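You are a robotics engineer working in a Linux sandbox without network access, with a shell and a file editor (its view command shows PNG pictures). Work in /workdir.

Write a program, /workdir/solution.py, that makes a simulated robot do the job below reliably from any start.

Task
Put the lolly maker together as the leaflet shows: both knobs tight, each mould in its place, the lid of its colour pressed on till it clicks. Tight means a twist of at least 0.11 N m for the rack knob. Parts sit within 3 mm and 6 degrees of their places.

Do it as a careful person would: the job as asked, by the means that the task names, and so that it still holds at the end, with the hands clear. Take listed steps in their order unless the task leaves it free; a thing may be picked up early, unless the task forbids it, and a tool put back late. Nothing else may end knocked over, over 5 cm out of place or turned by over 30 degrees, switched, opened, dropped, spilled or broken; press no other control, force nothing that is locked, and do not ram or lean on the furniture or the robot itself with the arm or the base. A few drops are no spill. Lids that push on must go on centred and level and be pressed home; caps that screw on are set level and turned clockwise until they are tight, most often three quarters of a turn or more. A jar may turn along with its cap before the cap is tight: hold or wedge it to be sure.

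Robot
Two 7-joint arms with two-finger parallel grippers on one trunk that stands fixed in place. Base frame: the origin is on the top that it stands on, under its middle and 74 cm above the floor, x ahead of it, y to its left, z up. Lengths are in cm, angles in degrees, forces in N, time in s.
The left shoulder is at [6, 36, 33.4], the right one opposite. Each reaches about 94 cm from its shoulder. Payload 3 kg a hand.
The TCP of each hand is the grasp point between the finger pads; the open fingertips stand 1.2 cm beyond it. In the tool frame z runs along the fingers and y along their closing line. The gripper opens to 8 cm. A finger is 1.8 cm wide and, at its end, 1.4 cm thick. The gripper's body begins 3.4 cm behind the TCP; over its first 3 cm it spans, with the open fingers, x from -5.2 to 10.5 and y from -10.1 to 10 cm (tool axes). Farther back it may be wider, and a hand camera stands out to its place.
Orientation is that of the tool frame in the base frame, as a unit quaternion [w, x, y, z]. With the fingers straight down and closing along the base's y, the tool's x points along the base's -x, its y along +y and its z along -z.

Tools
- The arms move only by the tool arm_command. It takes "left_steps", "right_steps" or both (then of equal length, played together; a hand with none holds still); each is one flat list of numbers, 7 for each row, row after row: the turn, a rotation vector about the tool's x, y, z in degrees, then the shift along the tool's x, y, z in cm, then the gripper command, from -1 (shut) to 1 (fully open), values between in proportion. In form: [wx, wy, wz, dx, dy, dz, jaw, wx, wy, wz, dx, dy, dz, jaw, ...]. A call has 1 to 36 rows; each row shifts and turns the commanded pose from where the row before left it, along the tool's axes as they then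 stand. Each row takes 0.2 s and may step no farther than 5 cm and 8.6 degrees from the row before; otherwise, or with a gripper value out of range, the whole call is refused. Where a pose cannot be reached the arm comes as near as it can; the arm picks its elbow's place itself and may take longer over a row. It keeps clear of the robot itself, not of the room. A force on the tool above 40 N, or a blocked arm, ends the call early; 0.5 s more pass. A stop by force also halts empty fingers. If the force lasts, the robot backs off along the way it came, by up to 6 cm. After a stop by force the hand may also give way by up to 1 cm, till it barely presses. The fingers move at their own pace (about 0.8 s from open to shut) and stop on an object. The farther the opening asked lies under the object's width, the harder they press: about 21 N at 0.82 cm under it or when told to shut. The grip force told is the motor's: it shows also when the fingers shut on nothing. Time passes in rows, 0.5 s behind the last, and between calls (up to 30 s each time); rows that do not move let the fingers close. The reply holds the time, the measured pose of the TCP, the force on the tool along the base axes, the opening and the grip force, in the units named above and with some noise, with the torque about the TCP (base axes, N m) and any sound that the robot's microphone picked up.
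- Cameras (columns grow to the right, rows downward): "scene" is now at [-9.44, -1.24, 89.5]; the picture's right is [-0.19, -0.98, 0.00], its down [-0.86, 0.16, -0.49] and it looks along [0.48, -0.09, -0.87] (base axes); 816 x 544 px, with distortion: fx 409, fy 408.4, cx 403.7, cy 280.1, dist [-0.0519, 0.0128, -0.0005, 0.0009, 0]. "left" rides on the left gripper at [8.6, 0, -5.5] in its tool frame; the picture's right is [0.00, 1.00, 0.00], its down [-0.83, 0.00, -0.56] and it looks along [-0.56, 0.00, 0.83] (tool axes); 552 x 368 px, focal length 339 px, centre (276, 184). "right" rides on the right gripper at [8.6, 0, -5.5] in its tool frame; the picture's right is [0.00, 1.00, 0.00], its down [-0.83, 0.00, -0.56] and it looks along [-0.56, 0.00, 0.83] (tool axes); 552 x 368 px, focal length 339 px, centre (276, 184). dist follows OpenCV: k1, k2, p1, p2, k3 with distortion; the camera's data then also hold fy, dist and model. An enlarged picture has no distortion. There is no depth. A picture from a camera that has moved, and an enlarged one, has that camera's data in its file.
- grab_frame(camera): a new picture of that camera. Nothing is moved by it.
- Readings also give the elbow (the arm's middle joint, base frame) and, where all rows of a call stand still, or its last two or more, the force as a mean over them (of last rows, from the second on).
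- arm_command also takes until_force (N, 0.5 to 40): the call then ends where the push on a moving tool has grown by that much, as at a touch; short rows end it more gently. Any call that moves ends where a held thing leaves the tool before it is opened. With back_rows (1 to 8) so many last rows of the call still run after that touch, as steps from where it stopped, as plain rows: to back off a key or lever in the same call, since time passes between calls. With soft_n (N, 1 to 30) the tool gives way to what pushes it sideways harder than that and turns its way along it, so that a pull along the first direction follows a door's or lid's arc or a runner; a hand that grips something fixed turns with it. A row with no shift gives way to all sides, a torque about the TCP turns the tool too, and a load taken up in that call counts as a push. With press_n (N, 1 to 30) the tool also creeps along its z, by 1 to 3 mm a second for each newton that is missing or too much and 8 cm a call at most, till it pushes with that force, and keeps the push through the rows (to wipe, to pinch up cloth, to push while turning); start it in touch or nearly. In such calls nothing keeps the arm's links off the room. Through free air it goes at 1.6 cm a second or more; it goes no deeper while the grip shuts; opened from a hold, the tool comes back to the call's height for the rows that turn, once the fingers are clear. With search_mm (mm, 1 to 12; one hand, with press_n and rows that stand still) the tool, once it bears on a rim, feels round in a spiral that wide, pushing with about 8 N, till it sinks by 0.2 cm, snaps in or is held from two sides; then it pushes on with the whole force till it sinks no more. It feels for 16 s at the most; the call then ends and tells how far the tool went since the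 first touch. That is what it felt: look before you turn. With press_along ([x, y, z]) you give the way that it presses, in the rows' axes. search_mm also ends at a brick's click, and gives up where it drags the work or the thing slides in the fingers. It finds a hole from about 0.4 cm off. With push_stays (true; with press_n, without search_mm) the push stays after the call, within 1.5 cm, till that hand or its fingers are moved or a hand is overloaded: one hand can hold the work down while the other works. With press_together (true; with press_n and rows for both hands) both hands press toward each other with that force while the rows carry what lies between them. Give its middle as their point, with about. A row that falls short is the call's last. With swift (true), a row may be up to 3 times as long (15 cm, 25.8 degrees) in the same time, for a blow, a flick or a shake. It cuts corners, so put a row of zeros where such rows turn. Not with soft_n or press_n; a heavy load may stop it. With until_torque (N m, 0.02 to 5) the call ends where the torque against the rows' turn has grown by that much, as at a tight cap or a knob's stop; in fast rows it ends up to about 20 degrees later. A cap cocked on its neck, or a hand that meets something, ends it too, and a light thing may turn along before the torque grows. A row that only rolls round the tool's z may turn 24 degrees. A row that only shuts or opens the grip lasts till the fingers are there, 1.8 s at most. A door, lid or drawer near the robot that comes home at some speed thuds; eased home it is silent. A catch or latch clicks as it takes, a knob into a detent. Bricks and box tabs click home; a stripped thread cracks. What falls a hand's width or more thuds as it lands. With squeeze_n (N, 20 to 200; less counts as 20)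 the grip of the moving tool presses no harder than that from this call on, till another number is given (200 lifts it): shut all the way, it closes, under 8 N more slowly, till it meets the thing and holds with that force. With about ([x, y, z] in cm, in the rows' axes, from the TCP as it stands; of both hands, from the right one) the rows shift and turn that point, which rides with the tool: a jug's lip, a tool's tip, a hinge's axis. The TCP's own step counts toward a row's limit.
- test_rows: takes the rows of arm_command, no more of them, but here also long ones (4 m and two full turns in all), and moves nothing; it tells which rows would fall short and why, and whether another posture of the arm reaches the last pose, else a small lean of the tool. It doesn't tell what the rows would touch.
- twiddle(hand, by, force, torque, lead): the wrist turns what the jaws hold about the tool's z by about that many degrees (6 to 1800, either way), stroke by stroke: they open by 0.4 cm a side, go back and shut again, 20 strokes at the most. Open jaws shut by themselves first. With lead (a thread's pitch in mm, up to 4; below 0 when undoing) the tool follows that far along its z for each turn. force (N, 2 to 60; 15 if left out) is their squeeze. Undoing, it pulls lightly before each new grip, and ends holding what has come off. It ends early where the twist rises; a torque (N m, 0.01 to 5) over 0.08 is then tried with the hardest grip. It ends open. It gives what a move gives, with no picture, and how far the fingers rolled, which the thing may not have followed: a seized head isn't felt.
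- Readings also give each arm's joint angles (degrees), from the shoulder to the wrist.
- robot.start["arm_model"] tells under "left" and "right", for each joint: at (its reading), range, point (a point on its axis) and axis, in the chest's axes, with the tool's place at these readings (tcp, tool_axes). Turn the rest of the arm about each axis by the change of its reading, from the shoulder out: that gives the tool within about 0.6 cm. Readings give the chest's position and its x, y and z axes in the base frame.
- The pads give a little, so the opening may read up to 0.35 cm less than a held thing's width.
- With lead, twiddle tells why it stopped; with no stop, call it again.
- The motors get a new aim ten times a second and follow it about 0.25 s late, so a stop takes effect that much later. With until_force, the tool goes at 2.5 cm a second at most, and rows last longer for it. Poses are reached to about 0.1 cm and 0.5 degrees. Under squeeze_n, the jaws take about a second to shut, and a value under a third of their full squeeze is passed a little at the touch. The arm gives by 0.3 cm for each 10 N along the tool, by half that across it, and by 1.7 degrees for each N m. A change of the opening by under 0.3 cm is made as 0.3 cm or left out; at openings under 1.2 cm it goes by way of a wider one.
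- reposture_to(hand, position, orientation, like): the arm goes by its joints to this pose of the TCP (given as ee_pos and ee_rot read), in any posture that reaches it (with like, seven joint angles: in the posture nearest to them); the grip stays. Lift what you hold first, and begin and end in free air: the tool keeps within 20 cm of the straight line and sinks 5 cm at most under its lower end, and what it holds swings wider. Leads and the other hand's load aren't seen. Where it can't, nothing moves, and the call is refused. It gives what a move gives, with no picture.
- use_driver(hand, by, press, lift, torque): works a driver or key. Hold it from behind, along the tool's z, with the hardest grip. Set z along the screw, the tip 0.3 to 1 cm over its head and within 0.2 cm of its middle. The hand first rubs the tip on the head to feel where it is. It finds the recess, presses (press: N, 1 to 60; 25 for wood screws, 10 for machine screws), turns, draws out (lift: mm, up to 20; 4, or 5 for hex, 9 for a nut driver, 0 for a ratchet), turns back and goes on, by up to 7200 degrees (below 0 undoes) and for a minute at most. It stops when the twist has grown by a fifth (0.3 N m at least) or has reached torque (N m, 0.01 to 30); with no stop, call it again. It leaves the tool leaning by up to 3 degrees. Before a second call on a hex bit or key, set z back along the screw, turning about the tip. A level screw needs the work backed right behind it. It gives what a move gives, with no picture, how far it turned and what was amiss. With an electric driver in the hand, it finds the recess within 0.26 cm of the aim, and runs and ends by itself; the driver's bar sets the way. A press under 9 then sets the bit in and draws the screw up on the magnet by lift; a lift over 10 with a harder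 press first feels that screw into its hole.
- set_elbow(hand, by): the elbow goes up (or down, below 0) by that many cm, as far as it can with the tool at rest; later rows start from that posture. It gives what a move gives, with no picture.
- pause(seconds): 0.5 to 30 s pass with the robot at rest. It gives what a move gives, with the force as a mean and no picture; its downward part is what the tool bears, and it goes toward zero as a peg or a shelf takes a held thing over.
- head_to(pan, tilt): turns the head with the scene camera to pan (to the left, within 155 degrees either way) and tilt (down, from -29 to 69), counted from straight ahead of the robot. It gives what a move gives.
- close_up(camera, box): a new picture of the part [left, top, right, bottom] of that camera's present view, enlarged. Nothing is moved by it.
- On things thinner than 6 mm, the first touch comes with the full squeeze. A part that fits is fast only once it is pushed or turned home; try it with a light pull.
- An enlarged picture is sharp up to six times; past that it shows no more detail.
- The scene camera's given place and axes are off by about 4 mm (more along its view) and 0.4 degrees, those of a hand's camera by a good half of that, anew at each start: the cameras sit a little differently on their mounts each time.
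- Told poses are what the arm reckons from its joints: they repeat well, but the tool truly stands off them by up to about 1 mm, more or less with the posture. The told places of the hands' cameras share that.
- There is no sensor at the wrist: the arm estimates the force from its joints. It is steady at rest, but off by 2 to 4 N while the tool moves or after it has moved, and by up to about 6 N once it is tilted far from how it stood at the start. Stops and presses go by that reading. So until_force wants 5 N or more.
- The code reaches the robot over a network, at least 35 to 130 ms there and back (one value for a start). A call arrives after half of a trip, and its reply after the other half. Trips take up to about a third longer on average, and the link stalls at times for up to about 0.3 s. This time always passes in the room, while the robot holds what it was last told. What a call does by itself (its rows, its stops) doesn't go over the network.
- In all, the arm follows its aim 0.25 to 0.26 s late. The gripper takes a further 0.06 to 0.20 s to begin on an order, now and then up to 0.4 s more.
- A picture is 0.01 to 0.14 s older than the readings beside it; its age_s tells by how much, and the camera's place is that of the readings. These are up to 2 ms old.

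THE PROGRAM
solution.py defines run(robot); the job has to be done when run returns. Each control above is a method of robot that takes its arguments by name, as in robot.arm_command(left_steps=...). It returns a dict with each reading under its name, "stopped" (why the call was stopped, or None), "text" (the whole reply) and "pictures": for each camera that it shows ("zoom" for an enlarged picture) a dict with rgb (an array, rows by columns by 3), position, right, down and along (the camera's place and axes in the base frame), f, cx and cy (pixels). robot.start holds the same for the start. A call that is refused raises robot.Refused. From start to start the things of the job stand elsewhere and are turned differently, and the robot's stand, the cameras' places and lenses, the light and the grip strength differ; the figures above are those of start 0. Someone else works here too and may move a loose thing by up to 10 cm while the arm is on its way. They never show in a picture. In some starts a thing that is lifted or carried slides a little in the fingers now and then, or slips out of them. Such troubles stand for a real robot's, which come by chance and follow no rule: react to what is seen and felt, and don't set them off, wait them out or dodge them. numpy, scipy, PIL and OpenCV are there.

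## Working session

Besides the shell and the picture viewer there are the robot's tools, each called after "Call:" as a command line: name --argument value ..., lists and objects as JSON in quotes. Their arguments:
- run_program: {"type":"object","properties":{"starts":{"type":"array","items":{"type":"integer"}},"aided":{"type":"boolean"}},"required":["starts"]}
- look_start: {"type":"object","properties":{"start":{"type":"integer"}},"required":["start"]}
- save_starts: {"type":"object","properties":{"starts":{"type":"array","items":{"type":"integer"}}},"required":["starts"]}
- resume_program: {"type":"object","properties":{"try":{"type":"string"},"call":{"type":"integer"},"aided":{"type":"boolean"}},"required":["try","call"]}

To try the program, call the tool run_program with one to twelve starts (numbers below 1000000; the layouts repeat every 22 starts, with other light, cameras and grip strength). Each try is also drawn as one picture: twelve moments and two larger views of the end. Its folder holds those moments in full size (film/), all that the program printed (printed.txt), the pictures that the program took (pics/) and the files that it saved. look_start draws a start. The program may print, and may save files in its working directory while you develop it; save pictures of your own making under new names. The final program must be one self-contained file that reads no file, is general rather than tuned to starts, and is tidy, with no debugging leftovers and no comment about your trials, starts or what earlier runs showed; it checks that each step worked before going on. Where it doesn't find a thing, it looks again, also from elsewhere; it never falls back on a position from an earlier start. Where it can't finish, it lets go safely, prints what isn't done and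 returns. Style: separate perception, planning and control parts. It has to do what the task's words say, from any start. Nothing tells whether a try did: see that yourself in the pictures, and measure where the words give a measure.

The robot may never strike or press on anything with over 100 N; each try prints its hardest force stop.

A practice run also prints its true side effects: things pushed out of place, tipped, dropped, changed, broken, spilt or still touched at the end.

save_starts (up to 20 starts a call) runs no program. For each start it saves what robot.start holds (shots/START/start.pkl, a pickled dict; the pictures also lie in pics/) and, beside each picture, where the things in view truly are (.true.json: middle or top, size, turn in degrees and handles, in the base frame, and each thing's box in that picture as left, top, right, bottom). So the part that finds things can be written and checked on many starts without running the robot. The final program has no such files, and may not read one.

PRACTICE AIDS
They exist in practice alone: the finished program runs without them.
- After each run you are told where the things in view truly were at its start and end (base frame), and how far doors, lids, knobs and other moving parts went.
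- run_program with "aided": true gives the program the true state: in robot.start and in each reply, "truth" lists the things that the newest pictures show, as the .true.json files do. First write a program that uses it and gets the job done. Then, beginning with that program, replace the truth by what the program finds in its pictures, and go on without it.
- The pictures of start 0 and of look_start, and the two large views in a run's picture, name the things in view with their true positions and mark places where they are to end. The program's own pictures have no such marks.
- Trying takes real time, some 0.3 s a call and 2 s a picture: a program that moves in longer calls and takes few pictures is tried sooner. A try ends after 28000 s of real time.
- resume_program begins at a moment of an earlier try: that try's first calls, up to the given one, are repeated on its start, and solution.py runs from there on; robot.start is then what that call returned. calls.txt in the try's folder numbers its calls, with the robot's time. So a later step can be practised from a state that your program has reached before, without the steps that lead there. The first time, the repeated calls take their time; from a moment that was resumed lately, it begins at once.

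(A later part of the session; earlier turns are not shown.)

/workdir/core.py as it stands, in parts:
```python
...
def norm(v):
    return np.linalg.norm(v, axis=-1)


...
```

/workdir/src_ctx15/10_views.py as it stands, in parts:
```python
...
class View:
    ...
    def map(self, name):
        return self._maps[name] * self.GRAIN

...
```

Call:
run_program --starts '[241,242,243,244,245,246,247]' --aided false

```text
start 241: the program ran to its end; ended at 1429 s after 1145 calls; force stops 0; side effects: none; picture: runs/050_start241/film.png
truly, at the start (base frame, cm): lolly stand middle [43.6, 6.5, 3.0], turned 35.0 degrees; mould rack middle [20.6, -17.0, 2.2], turned 46.0 degrees; red lolly mould middle [26.6, -24.4, 4.1], turned 46.0 degrees; yellow lolly mould middle [51.3, -17.2, 3.3], turned 155.0 degrees; green lolly mould middle [19.8, -32.6, 4.1], turned -4.0 degrees; green lolly mould middle [55.5, -7.0, 3.3], turned 26.0 degrees; red lolly mould middle [26.8, -36.5, 4.1], turned 128.0 degrees; yellow lolly mould middle [32.9, -18.4, 4.1], turned 145.0 degrees; rack knob middle [80.1, 14.5, 1.6], turned 54.0 degrees; rack knob middle [72.0, 40.9, 1.6], turned -30.0 degrees; red lolly lid middle [72.5, 18.5, 3.1], turned 45.0 degrees; yellow lolly lid middle [59.6, 33.3, 1.8], turned 85.0 degrees; green lolly lid middle [71.4, 33.2, 5.5], turned 45.0 degrees; green lolly lid middle [61.9, 36.9, 2.3], turned -142.0 degrees; red lolly lid middle [66.1, 27.9, 5.5], turned 45.0 degrees; yellow lolly lid middle [76.7, 27.9, 5.5], turned 45.0 degrees
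truly, at the end (base frame, cm): lolly stand middle [43.5, 6.6, 3.0], turned 34.0 degrees; mould rack middle [43.5, 6.6, 4.4], turned 34.0 degrees; red lolly mould middle [37.3, 5.8, 4.1], turned 58.0 degrees; yellow lolly mould middle [41.8, 9.0, 4.1], turned -169.0 degrees; green lolly mould middle [40.5, 1.1, 4.1], turned -54.0 degrees; green lolly mould middle [46.5, 12.2, 4.1], turned 23.0 degrees; red lolly mould middle [45.2, 4.2, 4.1], turned 98.0 degrees; yellow lolly mould middle [49.8, 7.4, 4.1], turned -145.0 degrees; rack knob middle [52.4, 12.6, 5.5], turned -42.0 degrees; rack knob middle [34.5, 0.6, 5.5], turned 144.0 degrees; red lolly lid middle [45.2, 4.2, 6.7], turned 62.0 degrees; yellow lolly lid middle [49.8, 7.4, 6.7], turned 114.0 degrees; green lolly lid middle [46.5, 12.2, 6.7], turned 11.0 degrees; green lolly lid middle [40.5, 1.1, 6.7], turned 5.0 degrees; red lolly lid middle [37.3, 5.8, 6.7], turned -9.0 degrees; yellow lolly lid middle [41.8, 9.0, 6.7], turned 17.0 degrees
Trouble with the right knob: the left hand has missed the knob.
The lolly maker is put together.

start 242: the program ran to its end; ended at 1577 s after 1215 calls; force stops 0; side effects: none; picture: runs/050_start242/film.png
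truly, at the start (base frame, cm): lolly stand middle [46.5, 0.4, 3.0], turned 40.0 degrees; mould rack middle [22.3, -17.3, 2.2], turned 45.0 degrees; red lolly mould middle [28.1, -24.9, 4.1], turned 45.0 degrees; yellow lolly mould middle [47.3, -14.2, 3.3], turned 116.0 degrees; green lolly mould middle [31.0, -35.1, 4.1], turned 155.0 degrees; green lolly mould middle [18.2, -7.6, 3.3], turned -63.0 degrees; red lolly mould middle [29.1, -42.7, 1.5], turned 43.0 degrees; yellow lolly mould middle [55.4, -11.6, 3.3], turned 75.0 degrees; rack knob middle [78.0, 12.1, 1.6], turned 1.0 degrees; rack knob middle [80.3, 17.8, 1.6], turned 35.0 degrees; red lolly lid middle [70.6, 22.3, 5.5], turned 47.0 degrees; yellow lolly lid middle [71.3, 1.1, 2.3], turned 147.0 degrees; green lolly lid middle [70.2, 32.9, 5.5], turned 47.0 degrees; green lolly lid middle [77.0, 33.0, 3.1], turned -106.0 degrees; red lolly lid middle [65.1, 27.3, 5.5], turned 47.0 degrees; yellow lolly lid middle [75.7, 27.8, 5.5], turned 47.0 degrees
truly, at the end (base frame, cm): lolly stand middle [46.1, 0.2, 3.0], turned 38.0 degrees; mould rack middle [46.0, 0.3, 4.4], turned 38.0 degrees; red lolly mould middle [39.8, -1.0, 4.1], turned 49.0 degrees; yellow lolly mould middle [52.2, 1.4, 4.1], turned 105.0 degrees; green lolly mould middle [43.5, -5.5, 4.1], turned 172.0 degrees; green lolly mould middle [48.7, 6.1, 4.1], turned -100.0 degrees; red lolly mould middle [47.8, -2.0, 4.1], turned -5.0 degrees; yellow lolly mould middle [44.2, 2.5, 4.1], turned 111.0 degrees; rack knob middle [37.6, -6.5, 5.5], turned 86.0 degrees; rack knob middle [54.6, 6.9, 5.5], turned -72.0 degrees; red lolly lid middle [39.8, -1.0, 6.7], turned -8.0 degrees; yellow lolly lid middle [52.2, 1.4, 6.7], turned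 -141.0 degrees; green lolly lid middle [48.7, 6.1, 6.7], turned -1.0 degrees; green lolly lid middle [43.5, -5.5, 6.7], turned -131.0 degrees; red lolly lid middle [47.8, -2.0, 6.7], turned -14.0 degrees; yellow lolly lid middle [44.2, 2.5, 6.7], turned -64.0 degrees
Trouble with the red mould at the front middle: the red mould slipped out of the right hand.
Trouble with the red mould at the front middle: no mould for it is to be found.
Trouble with the red mould at the front middle: the left hand is stopped on its way in.
Trouble with the red mould at the front middle: the left hand is stopped on its way in.
The lolly maker is put together.

start 243: the program ran to its end; ended at 1382 s after 1063 calls; force stops 0; side effects: none; picture: runs/050_start243/film.png
truly, at the start (base frame, cm): lolly stand middle [45.8, 3.1, 3.0], turned 54.0 degrees; mould rack middle [20.9, -16.0, 2.2], turned 46.0 degrees; red lolly mould middle [26.9, -23.4, 4.1], turned 46.0 degrees; yellow lolly mould middle [34.9, -26.2, 4.1], turned -125.0 degrees; green lolly mould middle [32.5, -37.0, 3.3], turned 146.0 degrees; green lolly mould middle [60.1, 0.1, 3.3], turned -100.0 degrees; red lolly mould middle [52.3, -17.4, 3.3], turned 140.0 degrees; yellow lolly mould middle [45.3, -20.7, 3.3], turned 8.0 degrees; rack knob middle [54.0, 29.0, 0.8], turned 47.0 degrees; rack knob middle [77.3, 10.6, 1.6], turned 119.0 degrees; red lolly lid middle [71.4, 22.6, 5.5], turned 45.0 degrees; yellow lolly lid middle [62.3, 34.6, 2.2], turned -39.0 degrees; green lolly lid middle [71.4, 33.2, 5.5], turned 45.0 degrees; green lolly lid middle [82.0, 39.4, 2.3], turned 51.0 degrees; red lolly lid middle [66.1, 27.9, 5.5], turned 45.0 degrees; yellow lolly lid middle [76.7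, 27.9, 5.5], turned 45.0 degrees
truly, at the end (base frame, cm): lolly stand middle [45.3, 3.8, 3.0], turned 56.0 degrees; mould rack middle [45.4, 3.7, 4.4], turned 56.0 degrees; red lolly mould middle [47.8, 2.1, 4.1], turned 87.0 degrees; yellow lolly mould middle [51.0, 6.8, 4.1], turned -13.0 degrees; green lolly mould middle [44.6, -2.5, 4.1], turned 82.0 degrees; green lolly mould middle [46.1, 9.9, 4.1], turned -43.0 degrees; red lolly mould middle [39.8, 0.7, 4.1], turned -122.0 degrees; yellow lolly mould middle [43.0, 5.4, 4.1], turned 113.0 degrees; rack knob middle [39.2, -5.1, 5.5], turned -157.0 degrees; rack knob middle [51.4, 12.7, 5.5], turned -9.0 degrees; red lolly lid middle [47.8, 2.1, 6.7], turned -6.0 degrees; yellow lolly lid middle [51.0, 6.8, 6.7], turned -83.0 degrees; green lolly lid middle [46.1, 9.9, 6.7], turned 14.0 degrees; green lolly lid middle [44.6, -2.5, 6.7], turned 59.0 degrees; red lolly lid middle [39.8, 0.7, 6.7], turned -89.0 degrees; yellow lolly lid middle [43.0, 5.4, 6.7], turned 7.0 degrees
Trouble with the green mould at the back right: the right hand has missed the green mould.
The lolly maker is put together.

start 244: the program ran to its end; ended at 1379 s after 1074 calls; force stops 0; side effects: none; picture: runs/050_start244/film.png
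truly, at the start (base frame, cm): lolly stand middle [45.2, 3.9, 3.0], turned 34.0 degrees; mould rack middle [22.3, -17.3, 2.2], turned 45.0 degrees; red lolly mould middle [28.1, -24.9, 4.1], turned 45.0 degrees; yellow lolly mould middle [59.6, -8.8, 3.3], turned -144.0 degrees; green lolly mould middle [43.4, -28.9, 3.3], turned 129.0 degrees; green lolly mould middle [37.5, -15.6, 4.1], turned -124.0 degrees; red lolly mould middle [24.9, -44.5, 3.3], turned 114.0 degrees; yellow lolly mould middle [49.5, -11.2, 3.3], turned -157.0 degrees; rack knob middle [70.3, 14.8, 1.6], turned 39.0 degrees; rack knob middle [86.8, 16.9, 0.8], turned -155.0 degrees; red lolly lid middle [71.4, 22.6, 5.5], turned 45.0 degrees; yellow lolly lid middle [56.8, 32.6, 2.3], turned 136.0 degrees; green lolly lid middle [71.4, 33.2, 5.5], turned 45.0 degrees; green lolly lid middle [66.0, 38.2, 2.2], turned -122.0 degrees; red lolly lid middle [66.1, 27.9, 5.5], turned 45.0 degrees; yellow lolly lid middle [76.7, 27.9, 5.5], turned 45.0 degrees
truly, at the end (base frame, cm): lolly stand middle [45.0, 3.9, 3.0], turned 33.0 degrees; mould rack middle [45.1, 3.9, 4.4], turned 33.0 degrees; red lolly mould middle [38.8, 3.2, 4.1], turned 50.0 degrees; yellow lolly mould middle [43.5, 6.3, 4.1], turned -122.0 degrees; green lolly mould middle [48.1, 9.3, 4.1], turned -116.0 degrees; green lolly mould middle [42.0, -1.6, 4.1], turned -120.0 degrees; red lolly mould middle [46.7, 1.4, 4.1], turned 13.0 degrees; yellow lolly mould middle [51.3, 4.5, 4.1], turned -154.0 degrees; rack knob middle [36.0, -2.0, 5.5], turned 79.0 degrees; rack knob middle [54.0, 9.8, 5.5], turned 35.0 degrees; red lolly lid middle [38.8, 3.2, 6.7], turned -96.0 degrees; yellow lolly lid middle [51.3, 4.5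, 6.7], turned -25.0 degrees; green lolly lid middle [48.1, 9.3, 6.7], turned -8.0 degrees; green lolly lid middle [42.0, -1.6, 6.7], turned -16.0 degrees; red lolly lid middle [46.7, 1.4, 6.7], turned -16.0 degrees; yellow lolly lid middle [43.5, 6.3, 6.7], turned -6.0 degrees
Trouble with the red mould at the front middle: the red mould does not sit at the right height.
The lolly maker is put together.

start 245: the program ran to its end; ended at 1397 s after 1111 calls; force stops 0; side effects: none; picture: runs/050_start245/film.png
truly, at the start (base frame, cm): lolly stand middle [45.2, 4.8, 3.0], turned 57.0 degrees; mould rack middle [21.1, -19.1, 2.2], turned 44.0 degrees; red lolly mould middle [26.8, -26.7, 4.1], turned 44.0 degrees; yellow lolly mould middle [60.6, 2.4, 3.3], turned 13.0 degrees; green lolly mould middle [10.7, -14.1, 3.3], turned 139.0 degrees; green lolly mould middle [22.0, -4.5, 3.3], turned -125.0 degrees; red lolly mould middle [22.3, -36.5, 4.1], turned -171.0 degrees; yellow lolly mould middle [50.6, -15.3, 3.3], turned -46.0 degrees; rack knob middle [87.0, 24.4, 1.6], turned 104.0 degrees; rack knob middle [72.6, 6.0, 1.6], turned -116.0 degrees; red lolly lid middle [71.6, 16.5, 3.1], turned -130.0 degrees; yellow lolly lid middle [66.4, 12.0, 3.1], turned -42.0 degrees; green lolly lid middle [71.8, 32.4, 5.5], turned 42.0 degrees; green lolly lid middle [62.9, 39.2, 2.3], turned 92.0 degrees; red lolly lid middle [66.2, 27.3, 5.5], turned 42.0 degrees; yellow lolly lid middle [81.2, 24.0, 3.1], turned -46.0 degrees
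truly, at the end (base frame, cm): lolly stand middle [44.9, 4.6, 3.0], turned 56.0 degrees; mould rack middle [44.9, 4.6, 4.4], turned 56.0 degrees; red lolly mould middle [39.5, 1.7, 4.1], turned 25.0 degrees; yellow lolly mould middle [42.5, 6.3, 4.1], turned 49.0 degrees; green lolly mould middle [44.3, -1.7, 4.1], turned -176.0 degrees; green lolly mould middle [45.6, 10.8, 4.1], turned -37.0 degrees; red lolly mould middle [47.4, 3.0, 4.1], turned 170.0 degrees; yellow lolly mould middle [50.5, 7.7, 4.1], turned 90.0 degrees; rack knob middle [51.0, 13.6, 5.5], turned 120.0 degrees; rack knob middle [38.8, -4.3, 5.5], turned 13.0 degrees; red lolly lid middle [47.4, 3.0, 6.7], turned -121.0 degrees; yellow lolly lid middle [42.5, 6.3, 6.7], turned 18.0 degrees; green lolly lid middle [45.6, 10.8, 6.7], turned -8.0 degrees; green lolly lid middle [44.3, -1.7, 6.7], turned -46.0 degrees; red lolly lid middle [39.5, 1.7, 6.7], turned -87.0 degrees; yellow lolly lid middle [50.5, 7.7, 6.7], turned -164.0 degrees
The lolly maker is put together.

start 246: the program ran to its end; ended at 1423 s after 1078 calls; force stops 0; side effects: none; picture: runs/050_start246/film.png
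truly, at the start (base frame, cm): lolly stand middle [42.9, 5.9, 3.0], turned 36.0 degrees; mould rack middle [22.5, -16.4, 2.2], turned 44.0 degrees; red lolly mould middle [28.3, -24.0, 4.1], turned 44.0 degrees; yellow lolly mould middle [56.7, 0.2, 3.3], turned -33.0 degrees; green lolly mould middle [19.3, -42.2, 1.5], turned 78.0 degrees; green lolly mould middle [35.5, -26.1, 4.1], turned 44.0 degrees; red lolly mould middle [54.6, -17.1, 3.3], turned 46.0 degrees; yellow lolly mould middle [40.4, -20.3, 4.1], turned -9.0 degrees; rack knob middle [76.8, 8.6, 1.2], turned 148.0 degrees; rack knob middle [86.4, 32.6, 0.8], turned -24.0 degrees; red lolly lid middle [71.2, 14.7, 3.1], turned -152.0 degrees; yellow lolly lid middle [80.7, 23.8, 3.0], turned 146.0 degrees; green lolly lid middle [71.4, 33.2, 5.5], turned 45.0 degrees; green lolly lid middle [70.0, 42.4, 2.3], turned -36.0 degrees; red lolly lid middle [66.1, 27.9, 5.5], turned 45.0 degrees; yellow lolly lid middle [76.7, 27.9, 5.5], turned 45.0 degrees
truly, at the end (base frame, cm): lolly stand middle [42.4, 6.0, 3.0], turned 33.0 degrees; mould rack middle [42.4, 6.1, 4.4], turned 33.0 degrees; red lolly mould middle [44.1, 3.7, 4.1], turned 64.0 degrees; yellow lolly mould middle [40.9, 8.5, 4.1], turned 56.0 degrees; green lolly mould middle [39.4, 0.6, 4.1], turned -46.0 degrees; green lolly mould middle [45.5, 11.6, 4.1], turned 114.0 degrees; red lolly mould middle [36.2, 5.4, 4.1], turned 153.0 degrees; yellow lolly mould middle [48.6, 6.8, 4.1], turned 38.0 degrees; rack knob middle [51.4, 11.9, 5.5], turned -131.0 degrees; rack knob middle [33.3, 0.2, 5.5], turned 68.0 degrees; red lolly lid middle [44.1, 3.7, 6.7], turned 6.0 degrees; yellow lolly lid middle [48.6, 6.8, 6.7], turned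 11.0 degrees; green lolly lid middle [45.5, 11.6, 6.7], turned 9.0 degrees; green lolly lid middle [39.4, 0.6, 6.7], turned -95.0 degrees; red lolly lid middle [36.2, 5.4, 6.7], turned -34.0 degrees; yellow lolly lid middle [40.9, 8.5, 6.7], turned 6.0 degrees
The lolly maker is put together.

start 247: the program ran to its end; ended at 1340 s after 1024 calls; force stops 0; side effects: none; picture: runs/050_start247/film.png
truly, at the start (base frame, cm): lolly stand middle [44.1, 1.1, 3.0], turned 45.0 degrees; mould rack middle [22.3, -17.3, 2.2], turned 45.0 degrees; red lolly mould middle [28.1, -24.9, 4.1], turned 45.0 degrees; yellow lolly mould middle [58.9, -8.6, 3.3], turned 178.0 degrees; green lolly mould middle [23.4, -41.1, 3.3], turned -85.0 degrees; green lolly mould middle [46.8, -16.5, 3.3], turned 168.0 degrees; red lolly mould middle [25.0, -32.6, 4.1], turned -69.0 degrees; yellow lolly mould middle [22.8, -2.4, 3.3], turned 111.0 degrees; rack knob middle [79.9, 11.5, 1.1], turned 107.0 degrees; rack knob middle [73.3, 6.3, 1.6], turned 68.0 degrees; red lolly lid middle [71.4, 22.6, 5.5], turned 45.0 degrees; yellow lolly lid middle [67.9, -3.8, 2.3], turned -78.0 degrees; green lolly lid middle [71.4, 33.2, 5.5], turned 45.0 degrees; green lolly lid middle [66.1, 49.2, 2.3], turned -127.0 degrees; red lolly lid middle [66.1, 27.9, 5.5], turned 45.0 degrees; yellow lolly lid middle [76.7, 27.9, 5.5], turned 45.0 degrees
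truly, at the end (base frame, cm): lolly stand middle [43.9, 1.5, 3.0], turned 43.0 degrees; mould rack middle [43.9, 1.5, 4.4], turned 43.0 degrees; red lolly mould middle [38.0, -0.2, 4.1], turned -4.0 degrees; yellow lolly mould middle [42.0, 3.6, 4.1], turned -151.0 degrees; green lolly mould middle [41.8, -4.3, 4.1], turned -125.0 degrees; green lolly mould middle [46.1, 7.4, 4.1], turned -82.0 degrees; red lolly mould middle [46.0, -0.6, 4.1], turned -115.0 degrees; yellow lolly mould middle [50.1, 3.2, 4.1], turned 159.0 degrees; rack knob middle [51.8, 8.8, 5.5], turned -85.0 degrees; rack knob middle [36.0, -5.9, 5.5], turned -86.0 degrees; red lolly lid middle [46.0, -0.6, 6.7], turned -20.0 degrees; yellow lolly lid middle [50.1, 3.2, 6.7], turned -125.0 degrees; green lolly lid middle [46.1, 7.4, 6.7], turned 2.0 degrees; green lolly lid middle [41.8, -4.3, 6.7], turned 2.0 degrees; red lolly lid middle [38.0, -0.2, 6.7], turned -21.0 degrees; yellow lolly lid middle [42.0, 3.6, 6.7], turned 18.0 degrees
The lolly maker is put together.
```

```bash
cd /workdir; ls runs/050_start242; cmp solution.py runs/050_start242/solution.py && echo same; cat runs/050_start242/printed.txt | cut -c1-300; head -5 runs/050_start242/calls.txt | cut -c1-300; for r in runs/050_*; do echo $r $(grep -c -i "snap" $r/calls.txt) $(grep -c press_n $r/calls.txt); done; cat meas.py | head -30
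```

```text
calls.txt
film
film.png
pics
printed.txt
solution.py
same
Trouble with the red mould at the front middle: the red mould slipped out of the right hand.
Trouble with the red mould at the front middle: no mould for it is to be found.
Trouble with the red mould at the front middle: the left hand is stopped on its way in.
Trouble with the red mould at the front middle: the left hand is stopped on its way in.
The lolly maker is put together.
1 1.4 s reposture_to
2 2.9 s reposture_to
3 5.1 s reposture_to
4 6.7 s reposture_to
5 6.8 s grab_frame
runs/050_start241 0 0
runs/050_start242 0 0
runs/050_start243 0 0
runs/050_start244 0 0
runs/050_start245 0 0
runs/050_start246 0 0
runs/050_start247 0 0
import json,numpy as np,cv2
def cam(f):
    c=json.load(open(f+'.json')); c={k:(np.array(v) if isinstance(v,list) else v) for k,v in c.items()}; c['rgb']=cv2.imread(f+'.png')[...,::-1].copy(); return c
def ray(c,u,v):
    d=c['along']+c['right']*(u-c['cx'])/c['f']+c['down']*(v-c['cy'])/c['f']; return d/np.linalg.norm(d)
def onz(c,u,v,z):
    d=ray(c,u,v); return c['position']+d*(z-c['position'][2])/d[2]
def tri(obs):
    A=np.zeros((3,3));b=np.zeros(3)
    for c,u,v in obs:
        d=ray(c,u,v);M=np.eye(3)-np.outer(d,d);A+=M;b+=M@c['position']
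    return np.linalg.solve(A,b)
def proj(c,P):
    v=np.array(P)-c['position']; z=v@c['along']
    return np.stack([c['cx']+c['f']*(v@c['right'])/z, c['cy']+c['f']*(v@c['down'])/z],-1)
def rect(c,O,ex,ey,W,H,s):
    X,Y=np.meshgrid(np.arange(-W*s/2,W*s/2)/s,np.arange(H*s/2,-H*s/2,-1)/s)
    uv=proj(c,O+X[...,None]*ex+Y[...,None]*ey).astype(np.float32)
    im=cv2.remap(c['rgb'],uv[...,0],uv[...,1],cv2.INTER_CUBIC)
    im=np.clip(im*1.5,0,255).astype(np.uint8)
    ov=im.copy()
    for k in range(-20,21):
        cv2.line(ov,(int(W*s/2+k*s),0),(int(W*s/2+k*s),int(H*s)),(255,255,255) if k else (255,0,0),1)
        cv2.line(ov,(0,int(H*s/2+k*s)),(int(W*s),int(H*s/2+k*s)),(255,255,255) if k else (255,0,0),1)
    return cv2.addWeighted(im,.7,ov,.3,0)
```

View /workdir/runs/050_start242/film.png

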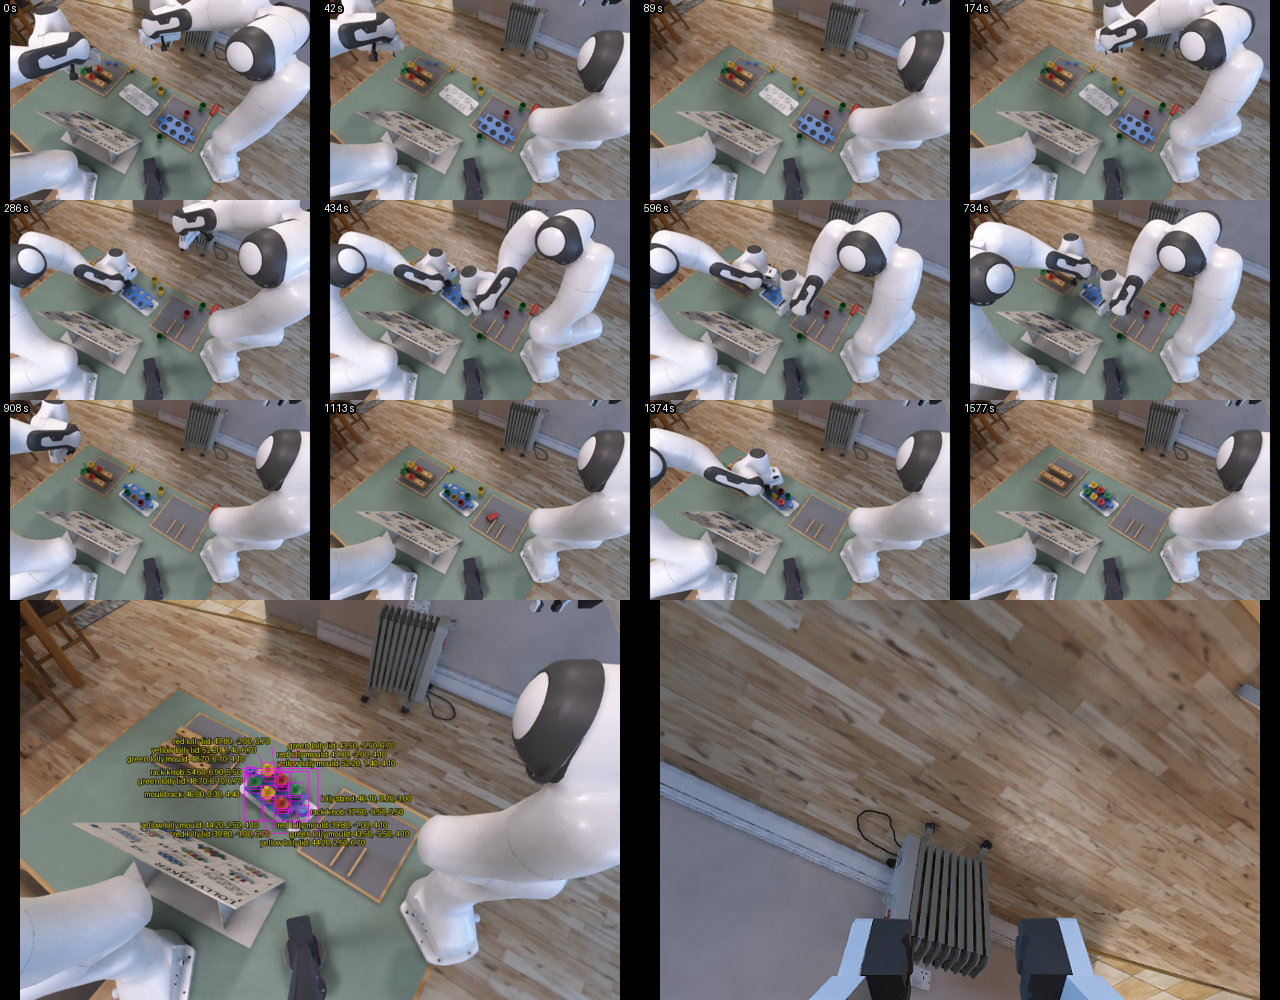

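```bash
cd /workdir && cat > chk.py <<'E'
import numpy as np,sys
SEATS={'R':[(-5.6,2.9),(0,-2.9)],'Y':[(0,2.9),(5.6,-2.9)],'G':[(5.6,2.9),(-5.6,-2.9)],'K':[(-10.8,0),(10.8,0)],'T':[(0,0)]}
for l in sys.stdin:
    if not l.strip(): continue
    n,*f=l.split(); x,y,a=map(float,f[0].split(',')); c,s=np.cos(np.radians(a)),np.sin(np.radians(a)); e={}
    for w in f[1:]:
        p=np.array([*map(float,w[1:].split(','))])-(x,y); p=np.array([c*p[0]+s*p[1],-s*p[0]+c*p[1]])
        e[w]=min(np.linalg.norm(p-q) for q in SEATS[w[0]])
    print(n,'worst mm',round(10*max(e.values()),1),max(e,key=e.get))
E
python chk.py <<'E'
241 43.5,6.6,34 T43.5,6.6 R37.3,5.8 Y41.8,9.0 G40.5,1.1 G46.5,12.2 R45.2,4.2 Y49.8,7.4 K52.4,12.6 K34.5,0.6
242 46.1,0.2,38 T46.0,0.3 R39.8,-1.0 Y52.2,1.4 G43.5,-5.5 G48.7,6.1 R47.8,-2.0 Y44.2,2.5 K37.6,-6.5 K54.6,6.9
243 45.3,3.8,56 T45.4,3.7 R47.8,2.1 Y51.0,6.8 G44.6,-2.5 G46.1,9.9 R39.8,0.7 Y43.0,5.4 K39.2,-5.1 K51.4,12.7
244 45.0,3.9,33 T45.1,3.9 R38.8,3.2 Y43.5,6.3 G48.1,9.3 G42.0,-1.6 R46.7,1.4 Y51.3,4.5 K36.0,-2.0 K54.0,9.8
245 44.9,4.6,56 T44.9,4.6 R39.5,1.7 Y42.5,6.3 G44.3,-1.7 G45.6,10.8 R47.4,3.0 Y50.5,7.7 K51.0,13.6 K38.8,-4.3
246 42.4,6.0,33 T42.4,6.1 R44.1,3.7 Y40.9,8.5 G39.4,0.6 G45.5,11.6 R36.2,5.4 Y48.6,6.8 K51.4,11.9 K33.3,0.2
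247 43.9,1.5,43 T43.9,1.5 R38.0,-0.2 Y42.0,3.6 G41.8,-4.3 G46.1,7.4 R46.0,-0.6 Y50.1,3.2 K51.8,8.8 K36.0,-5.9
E
df -h /workdir | tail -1
```

```text
241 worst mm 1.0 R37.3,5.8
242 worst mm 1.7 G48.7,6.1
243 worst mm 1.8 G46.1,9.9
244 worst mm 1.4 R46.7,1.4
245 worst mm 1.8 R39.5,1.7
246 worst mm 2.0 Y48.6,6.8
247 worst mm 1.7 R38.0,-0.2
/dev/vda        252G  8.6G   73G  11% /
```

Call:
run_program --starts '[248,249,250,251,252,253,254]' --aided false

```text
start 248: the program ran to its end; ended at 1365 s after 1074 calls; force stops 0; side effects: none; picture: runs/051_start248/film.png
truly, at the start (base frame, cm): lolly stand middle [46.5, 1.6, 3.0], turned 56.0 degrees; mould rack middle [22.3, -17.3, 2.2], turned 45.0 degrees; red lolly mould middle [30.2, -22.7, 4.1], turned 170.0 degrees; yellow lolly mould middle [36.8, -25.3, 4.1], turned -129.0 degrees; green lolly mould middle [52.5, -9.3, 3.3], turned 54.0 degrees; red lolly mould middle [39.0, -31.0, 3.3], turned -133.0 degrees; yellow lolly mould middle [48.6, -16.4, 3.3], turned 70.0 degrees; rack knob middle [86.5, 31.6, 0.8], turned -36.0 degrees; rack knob middle [69.1, -1.4, 0.8], turned 21.0 degrees; red lolly lid middle [74.0, 19.4, 3.1], turned 24.0 degrees; yellow lolly lid middle [81.9, 9.8, 2.3], turned -75.0 degrees; green lolly lid middle [71.4, 33.2, 5.5], turned 45.0 degrees; green lolly lid middle [65.5, 41.8, 2.3], turned 75.0 degrees; red lolly lid middle [66.1, 27.9, 5.5], turned 45.0 degrees; yellow lolly lid middle [76.7, 27.9, 5.5], turned 45.0 degrees; lid board middle [71.4, 22.6, 2.8], turned 45.0 degrees
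truly, at the end (base frame, cm): lolly stand middle [46.3, 1.7, 3.0], turned 55.0 degrees; mould rack middle [46.3, 1.6, 4.4], turned 55.0 degrees; red lolly mould middle [40.8, -1.3, 4.1], turned 118.0 degrees; yellow lolly mould middle [51.9, 4.6, 4.1], turned -18.0 degrees; green lolly mould middle [45.5, -4.6, 4.1], turned 2.0 degrees; green lolly mould middle [47.2, 7.9, 4.1], turned 75.0 degrees; red lolly mould middle [48.7, 0.1, 4.1], turned -85.0 degrees; yellow lolly mould middle [44.0, 3.4, 4.1], turned 126.0 degrees; rack knob middle [52.4, 10.6, 5.5], turned 13.0 degrees; rack knob middle [40.1, -7.2, 5.5], turned -25.0 degrees; red lolly lid middle [48.7, 0.1, 6.7], turned -22.0 degrees; yellow lolly lid middle [51.9, 4.6, 6.7], turned 112.0 degrees; green lolly lid middle [47.2, 7.9, 6.7], turned 9.0 degrees; green lolly lid middle [45.5, -4.6, 6.7], turned -85.0 degrees; red lolly lid middle [40.8, -1.3, 6.7], turned -118.0 degrees; yellow lolly lid middle [44.0, 3.4, 6.7], turned 30.0 degrees
The lolly maker is put together.

start 249: the program ran to its end; ended at 2068 s after 1485 calls; force stops 0; side effects: none; picture: runs/051_start249/film.png
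truly, at the start (base frame, cm): lolly stand middle [40.9, 3.8, 3.0], turned 45.0 degrees; mould rack middle [22.3, -17.3, 2.2], turned 45.0 degrees; red lolly mould middle [28.1, -24.9, 4.1], turned 45.0 degrees; yellow lolly mould middle [55.2, -4.0, 3.3], turned 87.0 degrees; green lolly mould middle [17.9, -42.8, 1.5], turned 74.0 degrees; green lolly mould middle [50.7, -15.0, 3.3], turned -180.0 degrees; red lolly mould middle [29.5, -39.6, 3.3], turned 79.0 degrees; yellow lolly mould middle [44.5, -30.0, 1.5], turned -122.0 degrees; rack knob middle [62.7, -7.2, 0.8], turned 6.0 degrees; rack knob middle [85.8, 17.1, 1.0], turned 150.0 degrees; red lolly lid middle [74.6, 19.6, 3.1], turned -150.0 degrees; yellow lolly lid middle [68.4, 13.0, 3.1], turned 166.0 degrees; green lolly lid middle [71.4, 33.2, 5.5], turned 45.0 degrees; green lolly lid middle [66.5, 48.2, 1.7], turned -61.0 degrees; red lolly lid middle [66.1, 27.9, 5.5], turned 45.0 degrees; yellow lolly lid middle [76.7, 27.9, 5.5], turned 45.0 degrees
truly, at the end (base frame, cm): lolly stand middle [40.8, 3.7, 3.0], turned 45.0 degrees; mould rack middle [40.8, 3.7, 4.4], turned 46.0 degrees; red lolly mould middle [42.9, 1.7, 4.1], turned 31.0 degrees; yellow lolly mould middle [38.7, 5.7, 4.1], turned 144.0 degrees; green lolly mould middle [39.0, -2.3, 4.1], turned -177.0 degrees; green lolly mould middle [42.7, 9.7, 4.1], turned -142.0 degrees; red lolly mould middle [34.9, 1.6, 4.1], turned 170.0 degrees; yellow lolly mould middle [46.8, 5.7, 4.1], turned 23.0 degrees; rack knob middle [33.2, -4.0, 5.5], turned 61.0 degrees; rack knob middle [48.4, 11.4, 5.5], turned -88.0 degrees; red lolly lid middle [42.9, 1.7, 6.7], turned -123.0 degrees; yellow lolly lid middle [46.8, 5.7, 6.7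], turned -13.0 degrees; green lolly lid middle [39.0, -2.3, 6.7], turned -145.0 degrees; green lolly lid middle [42.7, 9.7, 6.7], turned 50.0 degrees; red lolly lid middle [34.9, 1.6, 6.7], turned -3.0 degrees; yellow lolly lid middle [38.7, 5.7, 6.7], turned 69.0 degrees
Trouble with the red mould at the back left: the red mould is not where it was.
Trouble with the red mould at the back left: the mould does not go into its place.
Trouble with the yellow mould at the front right: the yellow mould slipped out of the right hand.
Trouble with the yellow mould at the front right: no mould for it is to be found.
Trouble with the yellow mould at the front right: there is no grip on the yellow mould.
The lolly maker is put together.

start 250: the program ran to its end; ended at 1394 s after 1051 calls; force stops 0; side effects: none; picture: runs/051_start250/film.png
truly, at the start (base frame, cm): lolly stand middle [42.7, 6.2, 3.0], turned 66.0 degrees; mould rack middle [20.1, -13.2, 2.2], turned 46.0 degrees; red lolly mould middle [28.9, -17.8, 4.1], turned -167.0 degrees; yellow lolly mould middle [38.4, -17.2, 4.1], turned 46.0 degrees; green lolly mould middle [41.1, -28.7, 3.3], turned -157.0 degrees; green lolly mould middle [52.0, -10.5, 3.3], turned -155.0 degrees; red lolly mould middle [25.8, -30.3, 4.1], turned 168.0 degrees; yellow lolly mould middle [46.7, -21.8, 3.3], turned 173.0 degrees; rack knob middle [86.8, 21.2, 1.6], turned 87.0 degrees; rack knob middle [80.2, 13.2, 1.6], turned 16.0 degrees; red lolly lid middle [71.4, 22.6, 5.5], turned 45.0 degrees; yellow lolly lid middle [61.5, -8.0, 2.3], turned 107.0 degrees; green lolly lid middle [71.4, 33.2, 5.5], turned 45.0 degrees; green lolly lid middle [62.2, 12.5, 3.1], turned -91.0 degrees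; red lolly lid middle [66.1, 27.9, 5.5], turned 45.0 degrees; yellow lolly lid middle [76.7, 27.9, 5.5], turned 45.0 degrees
truly, at the end (base frame, cm): lolly stand middle [42.9, 6.4, 3.0], turned 60.0 degrees; mould rack middle [43.0, 6.4, 4.4], turned 60.0 degrees; red lolly mould middle [37.7, 2.9, 4.1], turned -162.0 degrees; yellow lolly mould middle [48.3, 9.9, 4.1], turned 170.0 degrees; green lolly mould middle [42.8, 0.1, 4.1], turned -44.0 degrees; green lolly mould middle [43.2, 12.8, 4.1], turned -130.0 degrees; red lolly mould middle [45.6, 5.0, 4.1], turned 128.0 degrees; yellow lolly mould middle [40.5, 7.8, 4.1], turned -136.0 degrees; rack knob middle [48.3, 15.8, 5.5], turned 162.0 degrees; rack knob middle [37.6, -3.0, 5.5], turned 56.0 degrees; red lolly lid middle [45.6, 5.0, 6.7], turned -3.0 degrees; yellow lolly lid middle [48.3, 9.9, 6.7], turned 120.0 degrees; green lolly lid middle [43.2, 12.8, 6.7], turned 9.0 degrees; green lolly lid middle [42.8, 0.1, 6.7], turned -50.0 degrees; red lolly lid middle [37.7, 2.9, 6.7], turned -70.0 degrees; yellow lolly lid middle [40.5, 7.8, 6.7], turned 27.0 degrees
Trouble with the left knob: the knob slipped out of the left hand.
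The lolly maker is put together.

start 251: the program ran to its end; ended at 1466 s after 1105 calls; force stops 0; side effects: none; picture: runs/051_start251/film.png
truly, at the start (base frame, cm): lolly stand middle [42.8, 5.0, 3.0], turned 63.0 degrees; mould rack middle [18.1, -16.7, 2.2], turned 56.0 degrees; red lolly mould middle [25.3, -23.1, 4.1], turned 56.0 degrees; yellow lolly mould middle [43.6, -17.4, 3.3], turned 85.0 degrees; green lolly mould middle [41.7, -31.3, 3.3], turned 177.0 degrees; green lolly mould middle [53.9, -14.5, 3.3], turned -129.0 degrees; red lolly mould middle [24.5, -37.2, 4.1], turned 150.0 degrees; yellow lolly mould middle [64.0, 0.5, 3.3], turned 173.0 degrees; rack knob middle [84.7, 13.7, 0.8], turned -160.0 degrees; rack knob middle [86.3, 20.3, 1.6], turned 69.0 degrees; red lolly lid middle [76.0, 21.3, 3.1], turned 32.0 degrees; yellow lolly lid middle [73.5, 10.3, 3.1], turned 24.0 degrees; green lolly lid middle [71.4, 33.2, 5.5], turned 45.0 degrees; green lolly lid middle [77.2, 40.4, 2.3], turned 61.0 degrees; red lolly lid middle [66.1, 27.9, 5.5], turned 45.0 degrees; yellow lolly lid middle [76.7, 27.9, 5.5], turned 45.0 degrees
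truly, at the end (base frame, cm): lolly stand middle [42.8, 5.2, 3.0], turned 61.0 degrees; mould rack middle [42.8, 5.2, 4.4], turned 61.0 degrees; red lolly mould middle [37.5, 1.6, 4.1], turned 22.0 degrees; yellow lolly mould middle [48.0, 8.6, 4.1], turned 135.0 degrees; green lolly mould middle [42.6, -1.1, 4.1], turned -88.0 degrees; green lolly mould middle [42.8, 11.5, 4.1], turned -83.0 degrees; red lolly mould middle [45.4, 3.8, 4.1], turned 130.0 degrees; yellow lolly mould middle [40.2, 6.5, 4.1], turned 71.0 degrees; rack knob middle [48.0, 14.6, 5.5], turned 14.0 degrees; rack knob middle [37.5, -4.3, 5.5], turned -175.0 degrees; red lolly lid middle [45.4, 3.8, 6.7], turned 70.0 degrees; yellow lolly lid middle [48.0, 8.6, 6.7], turned -6.0 degrees; green lolly lid middle [42.8, 11.5, 6.7], turned 29.0 degrees; green lolly lid middle [42.6, -1.1, 6.7], turned -31.0 degrees; red lolly lid middle [37.5, 1.6, 6.7], turned -26.0 degrees; yellow lolly lid middle [40.2, 6.5, 6.7], turned 5.0 degrees
Trouble with the yellow mould at the back middle: the left hand has missed the yellow mould.
The lolly maker is put together.

start 252: the program ran to its end; ended at 1384 s after 1053 calls; force stops 0; side effects: none; picture: runs/051_start252/film.png
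truly, at the start (base frame, cm): lolly stand middle [47.1, 2.4, 3.0], turned 45.0 degrees; mould rack middle [20.2, -16.5, 2.2], turned 50.0 degrees; red lolly mould middle [29.7, -19.3, 4.1], turned 61.0 degrees; yellow lolly mould middle [34.3, -14.8, 4.1], turned -132.0 degrees; green lolly mould middle [24.8, -37.7, 4.1], turned 99.0 degrees; green lolly mould middle [63.8, -0.8, 3.3], turned -144.0 degrees; red lolly mould middle [34.6, -36.1, 3.3], turned 1.0 degrees; yellow lolly mould middle [47.3, -13.4, 3.3], turned 93.0 degrees; rack knob middle [85.3, 28.2, 1.1], turned 75.0 degrees; rack knob middle [59.3, 25.7, 1.6], turned -130.0 degrees; red lolly lid middle [70.9, 22.2, 5.5], turned 44.0 degrees; yellow lolly lid middle [65.6, 39.3, 2.3], turned -105.0 degrees; green lolly lid middle [71.1, 32.8, 5.5], turned 44.0 degrees; green lolly lid middle [59.5, 33.8, 2.3], turned -143.0 degrees; red lolly lid middle [65.7, 27.6, 5.5], turned 44.0 degrees; yellow lolly lid middle [76.3, 27.5, 5.5], turned 44.0 degrees
truly, at the end (base frame, cm): lolly stand middle [46.9, 2.4, 3.0], turned 42.0 degrees; mould rack middle [46.9, 2.4, 4.4], turned 42.0 degrees; red lolly mould middle [40.8, 0.8, 4.1], turned 72.0 degrees; yellow lolly mould middle [53.0, 4.0, 4.1], turned -80.0 degrees; green lolly mould middle [44.7, -3.5, 4.1], turned 57.0 degrees; green lolly mould middle [49.1, 8.2, 4.1], turned -142.0 degrees; red lolly mould middle [48.9, 0.3, 4.1], turned 47.0 degrees; yellow lolly mould middle [45.0, 4.6, 4.1], turned 125.0 degrees; rack knob middle [38.9, -4.8, 5.5], turned 79.0 degrees; rack knob middle [55.0, 9.6, 5.5], turned 89.0 degrees; red lolly lid middle [48.9, 0.3, 6.7], turned -19.0 degrees; yellow lolly lid middle [53.0, 4.0, 6.7], turned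 -17.0 degrees; green lolly lid middle [49.1, 8.2, 6.7], turned -4.0 degrees; green lolly lid middle [44.7, -3.5, 6.7], turned -67.0 degrees; red lolly lid middle [40.8, 0.8, 6.7], turned -6.0 degrees; yellow lolly lid middle [45.0, 4.6, 6.7], turned 18.0 degrees
Trouble with the right knob: no knob for it is to be got at.
The lolly maker is put together.

start 253: the program ran to its end; ended at 1519 s after 1124 calls; force stops 0; side effects: none; picture: runs/051_start253/film.png
truly, at the start (base frame, cm): lolly stand middle [43.8, 8.2, 3.0], turned 23.0 degrees; mould rack middle [22.3, -17.3, 2.2], turned 45.0 degrees; red lolly mould middle [29.0, -27.9, 4.1], turned -64.0 degrees; yellow lolly mould middle [24.5, -0.9, 3.3], turned 132.0 degrees; green lolly mould middle [18.5, -38.7, 1.5], turned 146.0 degrees; green lolly mould middle [44.3, -15.1, 3.3], turned -140.0 degrees; red lolly mould middle [28.4, -35.9, 4.1], turned -61.0 degrees; yellow lolly mould middle [55.1, -6.4, 3.3], turned -157.0 degrees; rack knob middle [81.3, 10.7, 0.8], turned -131.0 degrees; rack knob middle [69.0, -0.7, 0.8], turned 23.0 degrees; red lolly lid middle [71.4, 22.6, 5.5], turned 45.0 degrees; yellow lolly lid middle [70.3, 13.6, 3.1], turned 114.0 degrees; green lolly lid middle [71.4, 33.2, 5.5], turned 45.0 degrees; green lolly lid middle [78.8, 21.8, 3.1], turned 126.0 degrees; red lolly lid middle [66.1, 27.9, 5.5], turned 45.0 degrees; yellow lolly lid middle [76.7, 27.9, 5.5], turned 45.0 degrees
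truly, at the end (base frame, cm): 
Trouble with the green mould at the front left: the parts have been moved about too often.
Not done: the green mould at the front left, the red mould at the front middle, the yellow mould at the front right, the red lid at the back left, the yellow lid at the back middle, the green lid at the back right, the green lid at the front left, the red lid at the front middle, the yellow lid at the front right.

start 254: the program ran to its end; ended at 1393 s after 1085 calls; force stops 0; side effects: none; picture: runs/051_start254/film.png
truly, at the start (base frame, cm): lolly stand middle [48.2, 4.9, 3.0], turned 45.0 degrees; mould rack middle [18.8, -16.2, 2.2], turned 47.0 degrees; red lolly mould middle [28.4, -21.3, 4.1], turned 121.0 degrees; yellow lolly mould middle [52.4, -8.7, 3.3], turned 28.0 degrees; green lolly mould middle [24.1, -38.8, 4.1], turned -34.0 degrees; green lolly mould middle [35.5, -25.0, 4.1], turned 144.0 degrees; red lolly mould middle [22.7, -29.7, 4.1], turned -113.0 degrees; yellow lolly mould middle [50.1, -16.2, 3.3], turned -108.0 degrees; rack knob middle [85.6, 24.7, 1.6], turned 29.0 degrees; rack knob middle [73.5, 10.3, 1.6], turned 163.0 degrees; red lolly lid middle [71.9, 22.0, 5.5], turned 41.0 degrees; yellow lolly lid middle [87.1, 18.4, 3.1], turned 92.0 degrees; green lolly lid middle [72.6, 32.6, 5.5], turned 41.0 degrees; green lolly lid middle [66.1, -5.1, 2.3], turned 20.0 degrees; red lolly lid middle [67.0, 27.6, 5.5], turned 41.0 degrees; yellow lolly lid middle [77.6, 27.0, 5.5], turned 41.0 degrees
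truly, at the end (base frame, cm): lolly stand middle [47.8, 4.3, 3.0], turned 44.0 degrees; mould rack middle [47.8, 4.4, 4.4], turned 44.0 degrees; red lolly mould middle [41.9, 2.6, 4.1], turned 157.0 degrees; yellow lolly mould middle [45.8, 6.3, 4.1], turned 30.0 degrees; green lolly mould middle [45.9, -1.6, 4.1], turned -60.0 degrees; green lolly mould middle [49.9, 10.3, 4.1], turned 178.0 degrees; red lolly mould middle [49.9, 2.3, 4.1], turned -144.0 degrees; yellow lolly mould middle [54.0, 6.2, 4.1], turned 4.0 degrees; rack knob middle [55.6, 11.8, 5.5], turned -138.0 degrees; rack knob middle [40.0, -3.1, 5.5], turned -177.0 degrees; red lolly lid middle [49.9, 2.3, 6.7], turned -17.0 degrees; yellow lolly lid middle [54.0, 6.2, 6.7], turned -129.0 degrees; green lolly lid middle [49.9, 10.3, 6.7], turned 8.0 degrees; green lolly lid middle [45.9, -1.6, 6.7], turned 142.0 degrees; red lolly lid middle [41.9, 2.6, 6.7], turned -21.0 degrees; yellow lolly lid middle [45.8, 6.3, 6.7], turned -29.0 degrees
The lolly maker is put together.
```

```bash
cd /workdir && cp solution.py final_v1.py
python chk.py <<'E'
248 46.3,1.7,55 T46.3,1.6 R40.8,-1.3 Y51.9,4.6 G45.5,-4.6 G47.2,7.9 R48.7,0.1 Y44.0,3.4 K52.4,10.6 K40.1,-7.2
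249 40.8,3.7,45 T40.8,3.7 R42.9,1.7 Y38.7,5.7 G39.0,-2.3 G42.7,9.7 R34.9,1.6 Y46.8,5.7 K33.2,-4.0 K48.4,11.4
250 42.9,6.4,60 T43.0,6.4 R37.7,2.9 Y48.3,9.9 G42.8,0.1 G43.2,12.8 R45.6,5.0 Y40.5,7.8 K48.3,15.8 K37.6,-3.0
251 42.8,5.2,61 T42.8,5.2 R37.5,1.6 Y48.0,8.6 G42.6,-1.1 G42.8,11.5 R45.4,3.8 Y40.2,6.5 K48.0,14.6 K37.5,-4.3
252 46.9,2.4,42 T46.9,2.4 R40.8,0.8 Y53.0,4.0 G44.7,-3.5 G49.1,8.2 R48.9,0.3 Y45.0,4.6 K38.9,-4.8 K55.0,9.6
254 47.8,4.3,44 T47.8,4.4 R41.9,2.6 Y45.8,6.3 G45.9,-1.6 G49.9,10.3 R49.9,2.3 Y54.0,6.2 K55.6,11.8 K40.0,-3.1
E
ls runs/051_start253/film runs/051_start253/pics | head -30; ls runs/051_start253/pics | wc -l; awk '{print $4}' runs/051_start253/calls.txt | sort | uniq -c; grep -n test_rows runs/051_start253/calls.txt | head -5
```

```text
248 worst mm 1.2 R40.8,-1.3
249 worst mm 2.2 R34.9,1.6
250 worst mm 2.0 R45.6,5.0
251 worst mm 1.8 G42.8,11.5
252 worst mm 1.0 G49.1,8.2
254 worst mm 1.8 Y54.0,6.2
runs/051_start253/film:
00_0s.png
01_45s.png
02_91s.png
03_184s.png
04_302s.png
05_462s.png
06_633s.png
07_779s.png
08_942s.png
09_1119s.png
10_1340s.png
11_1519s.png

runs/051_start253/pics:
000_left.json
000_left.png
000_right.json
000_right.png
000_scene.json
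000_scene.png
006_scene.json
006_scene.png
011_left.json
011_left.png
015_left.json
015_left.png
024_zoom.json
024_zoom.png
033_zoom.json
330
    680 arm_command
     43 close_up
    119 grab_frame
    256 reposture_to
     26 test_rows
708:708 846.9 s test_rows
737:737 888.7 s test_rows
738:738 890.3 s test_rows
739:739 890.6 s test_rows
740:740 890.7 s test_rows
```

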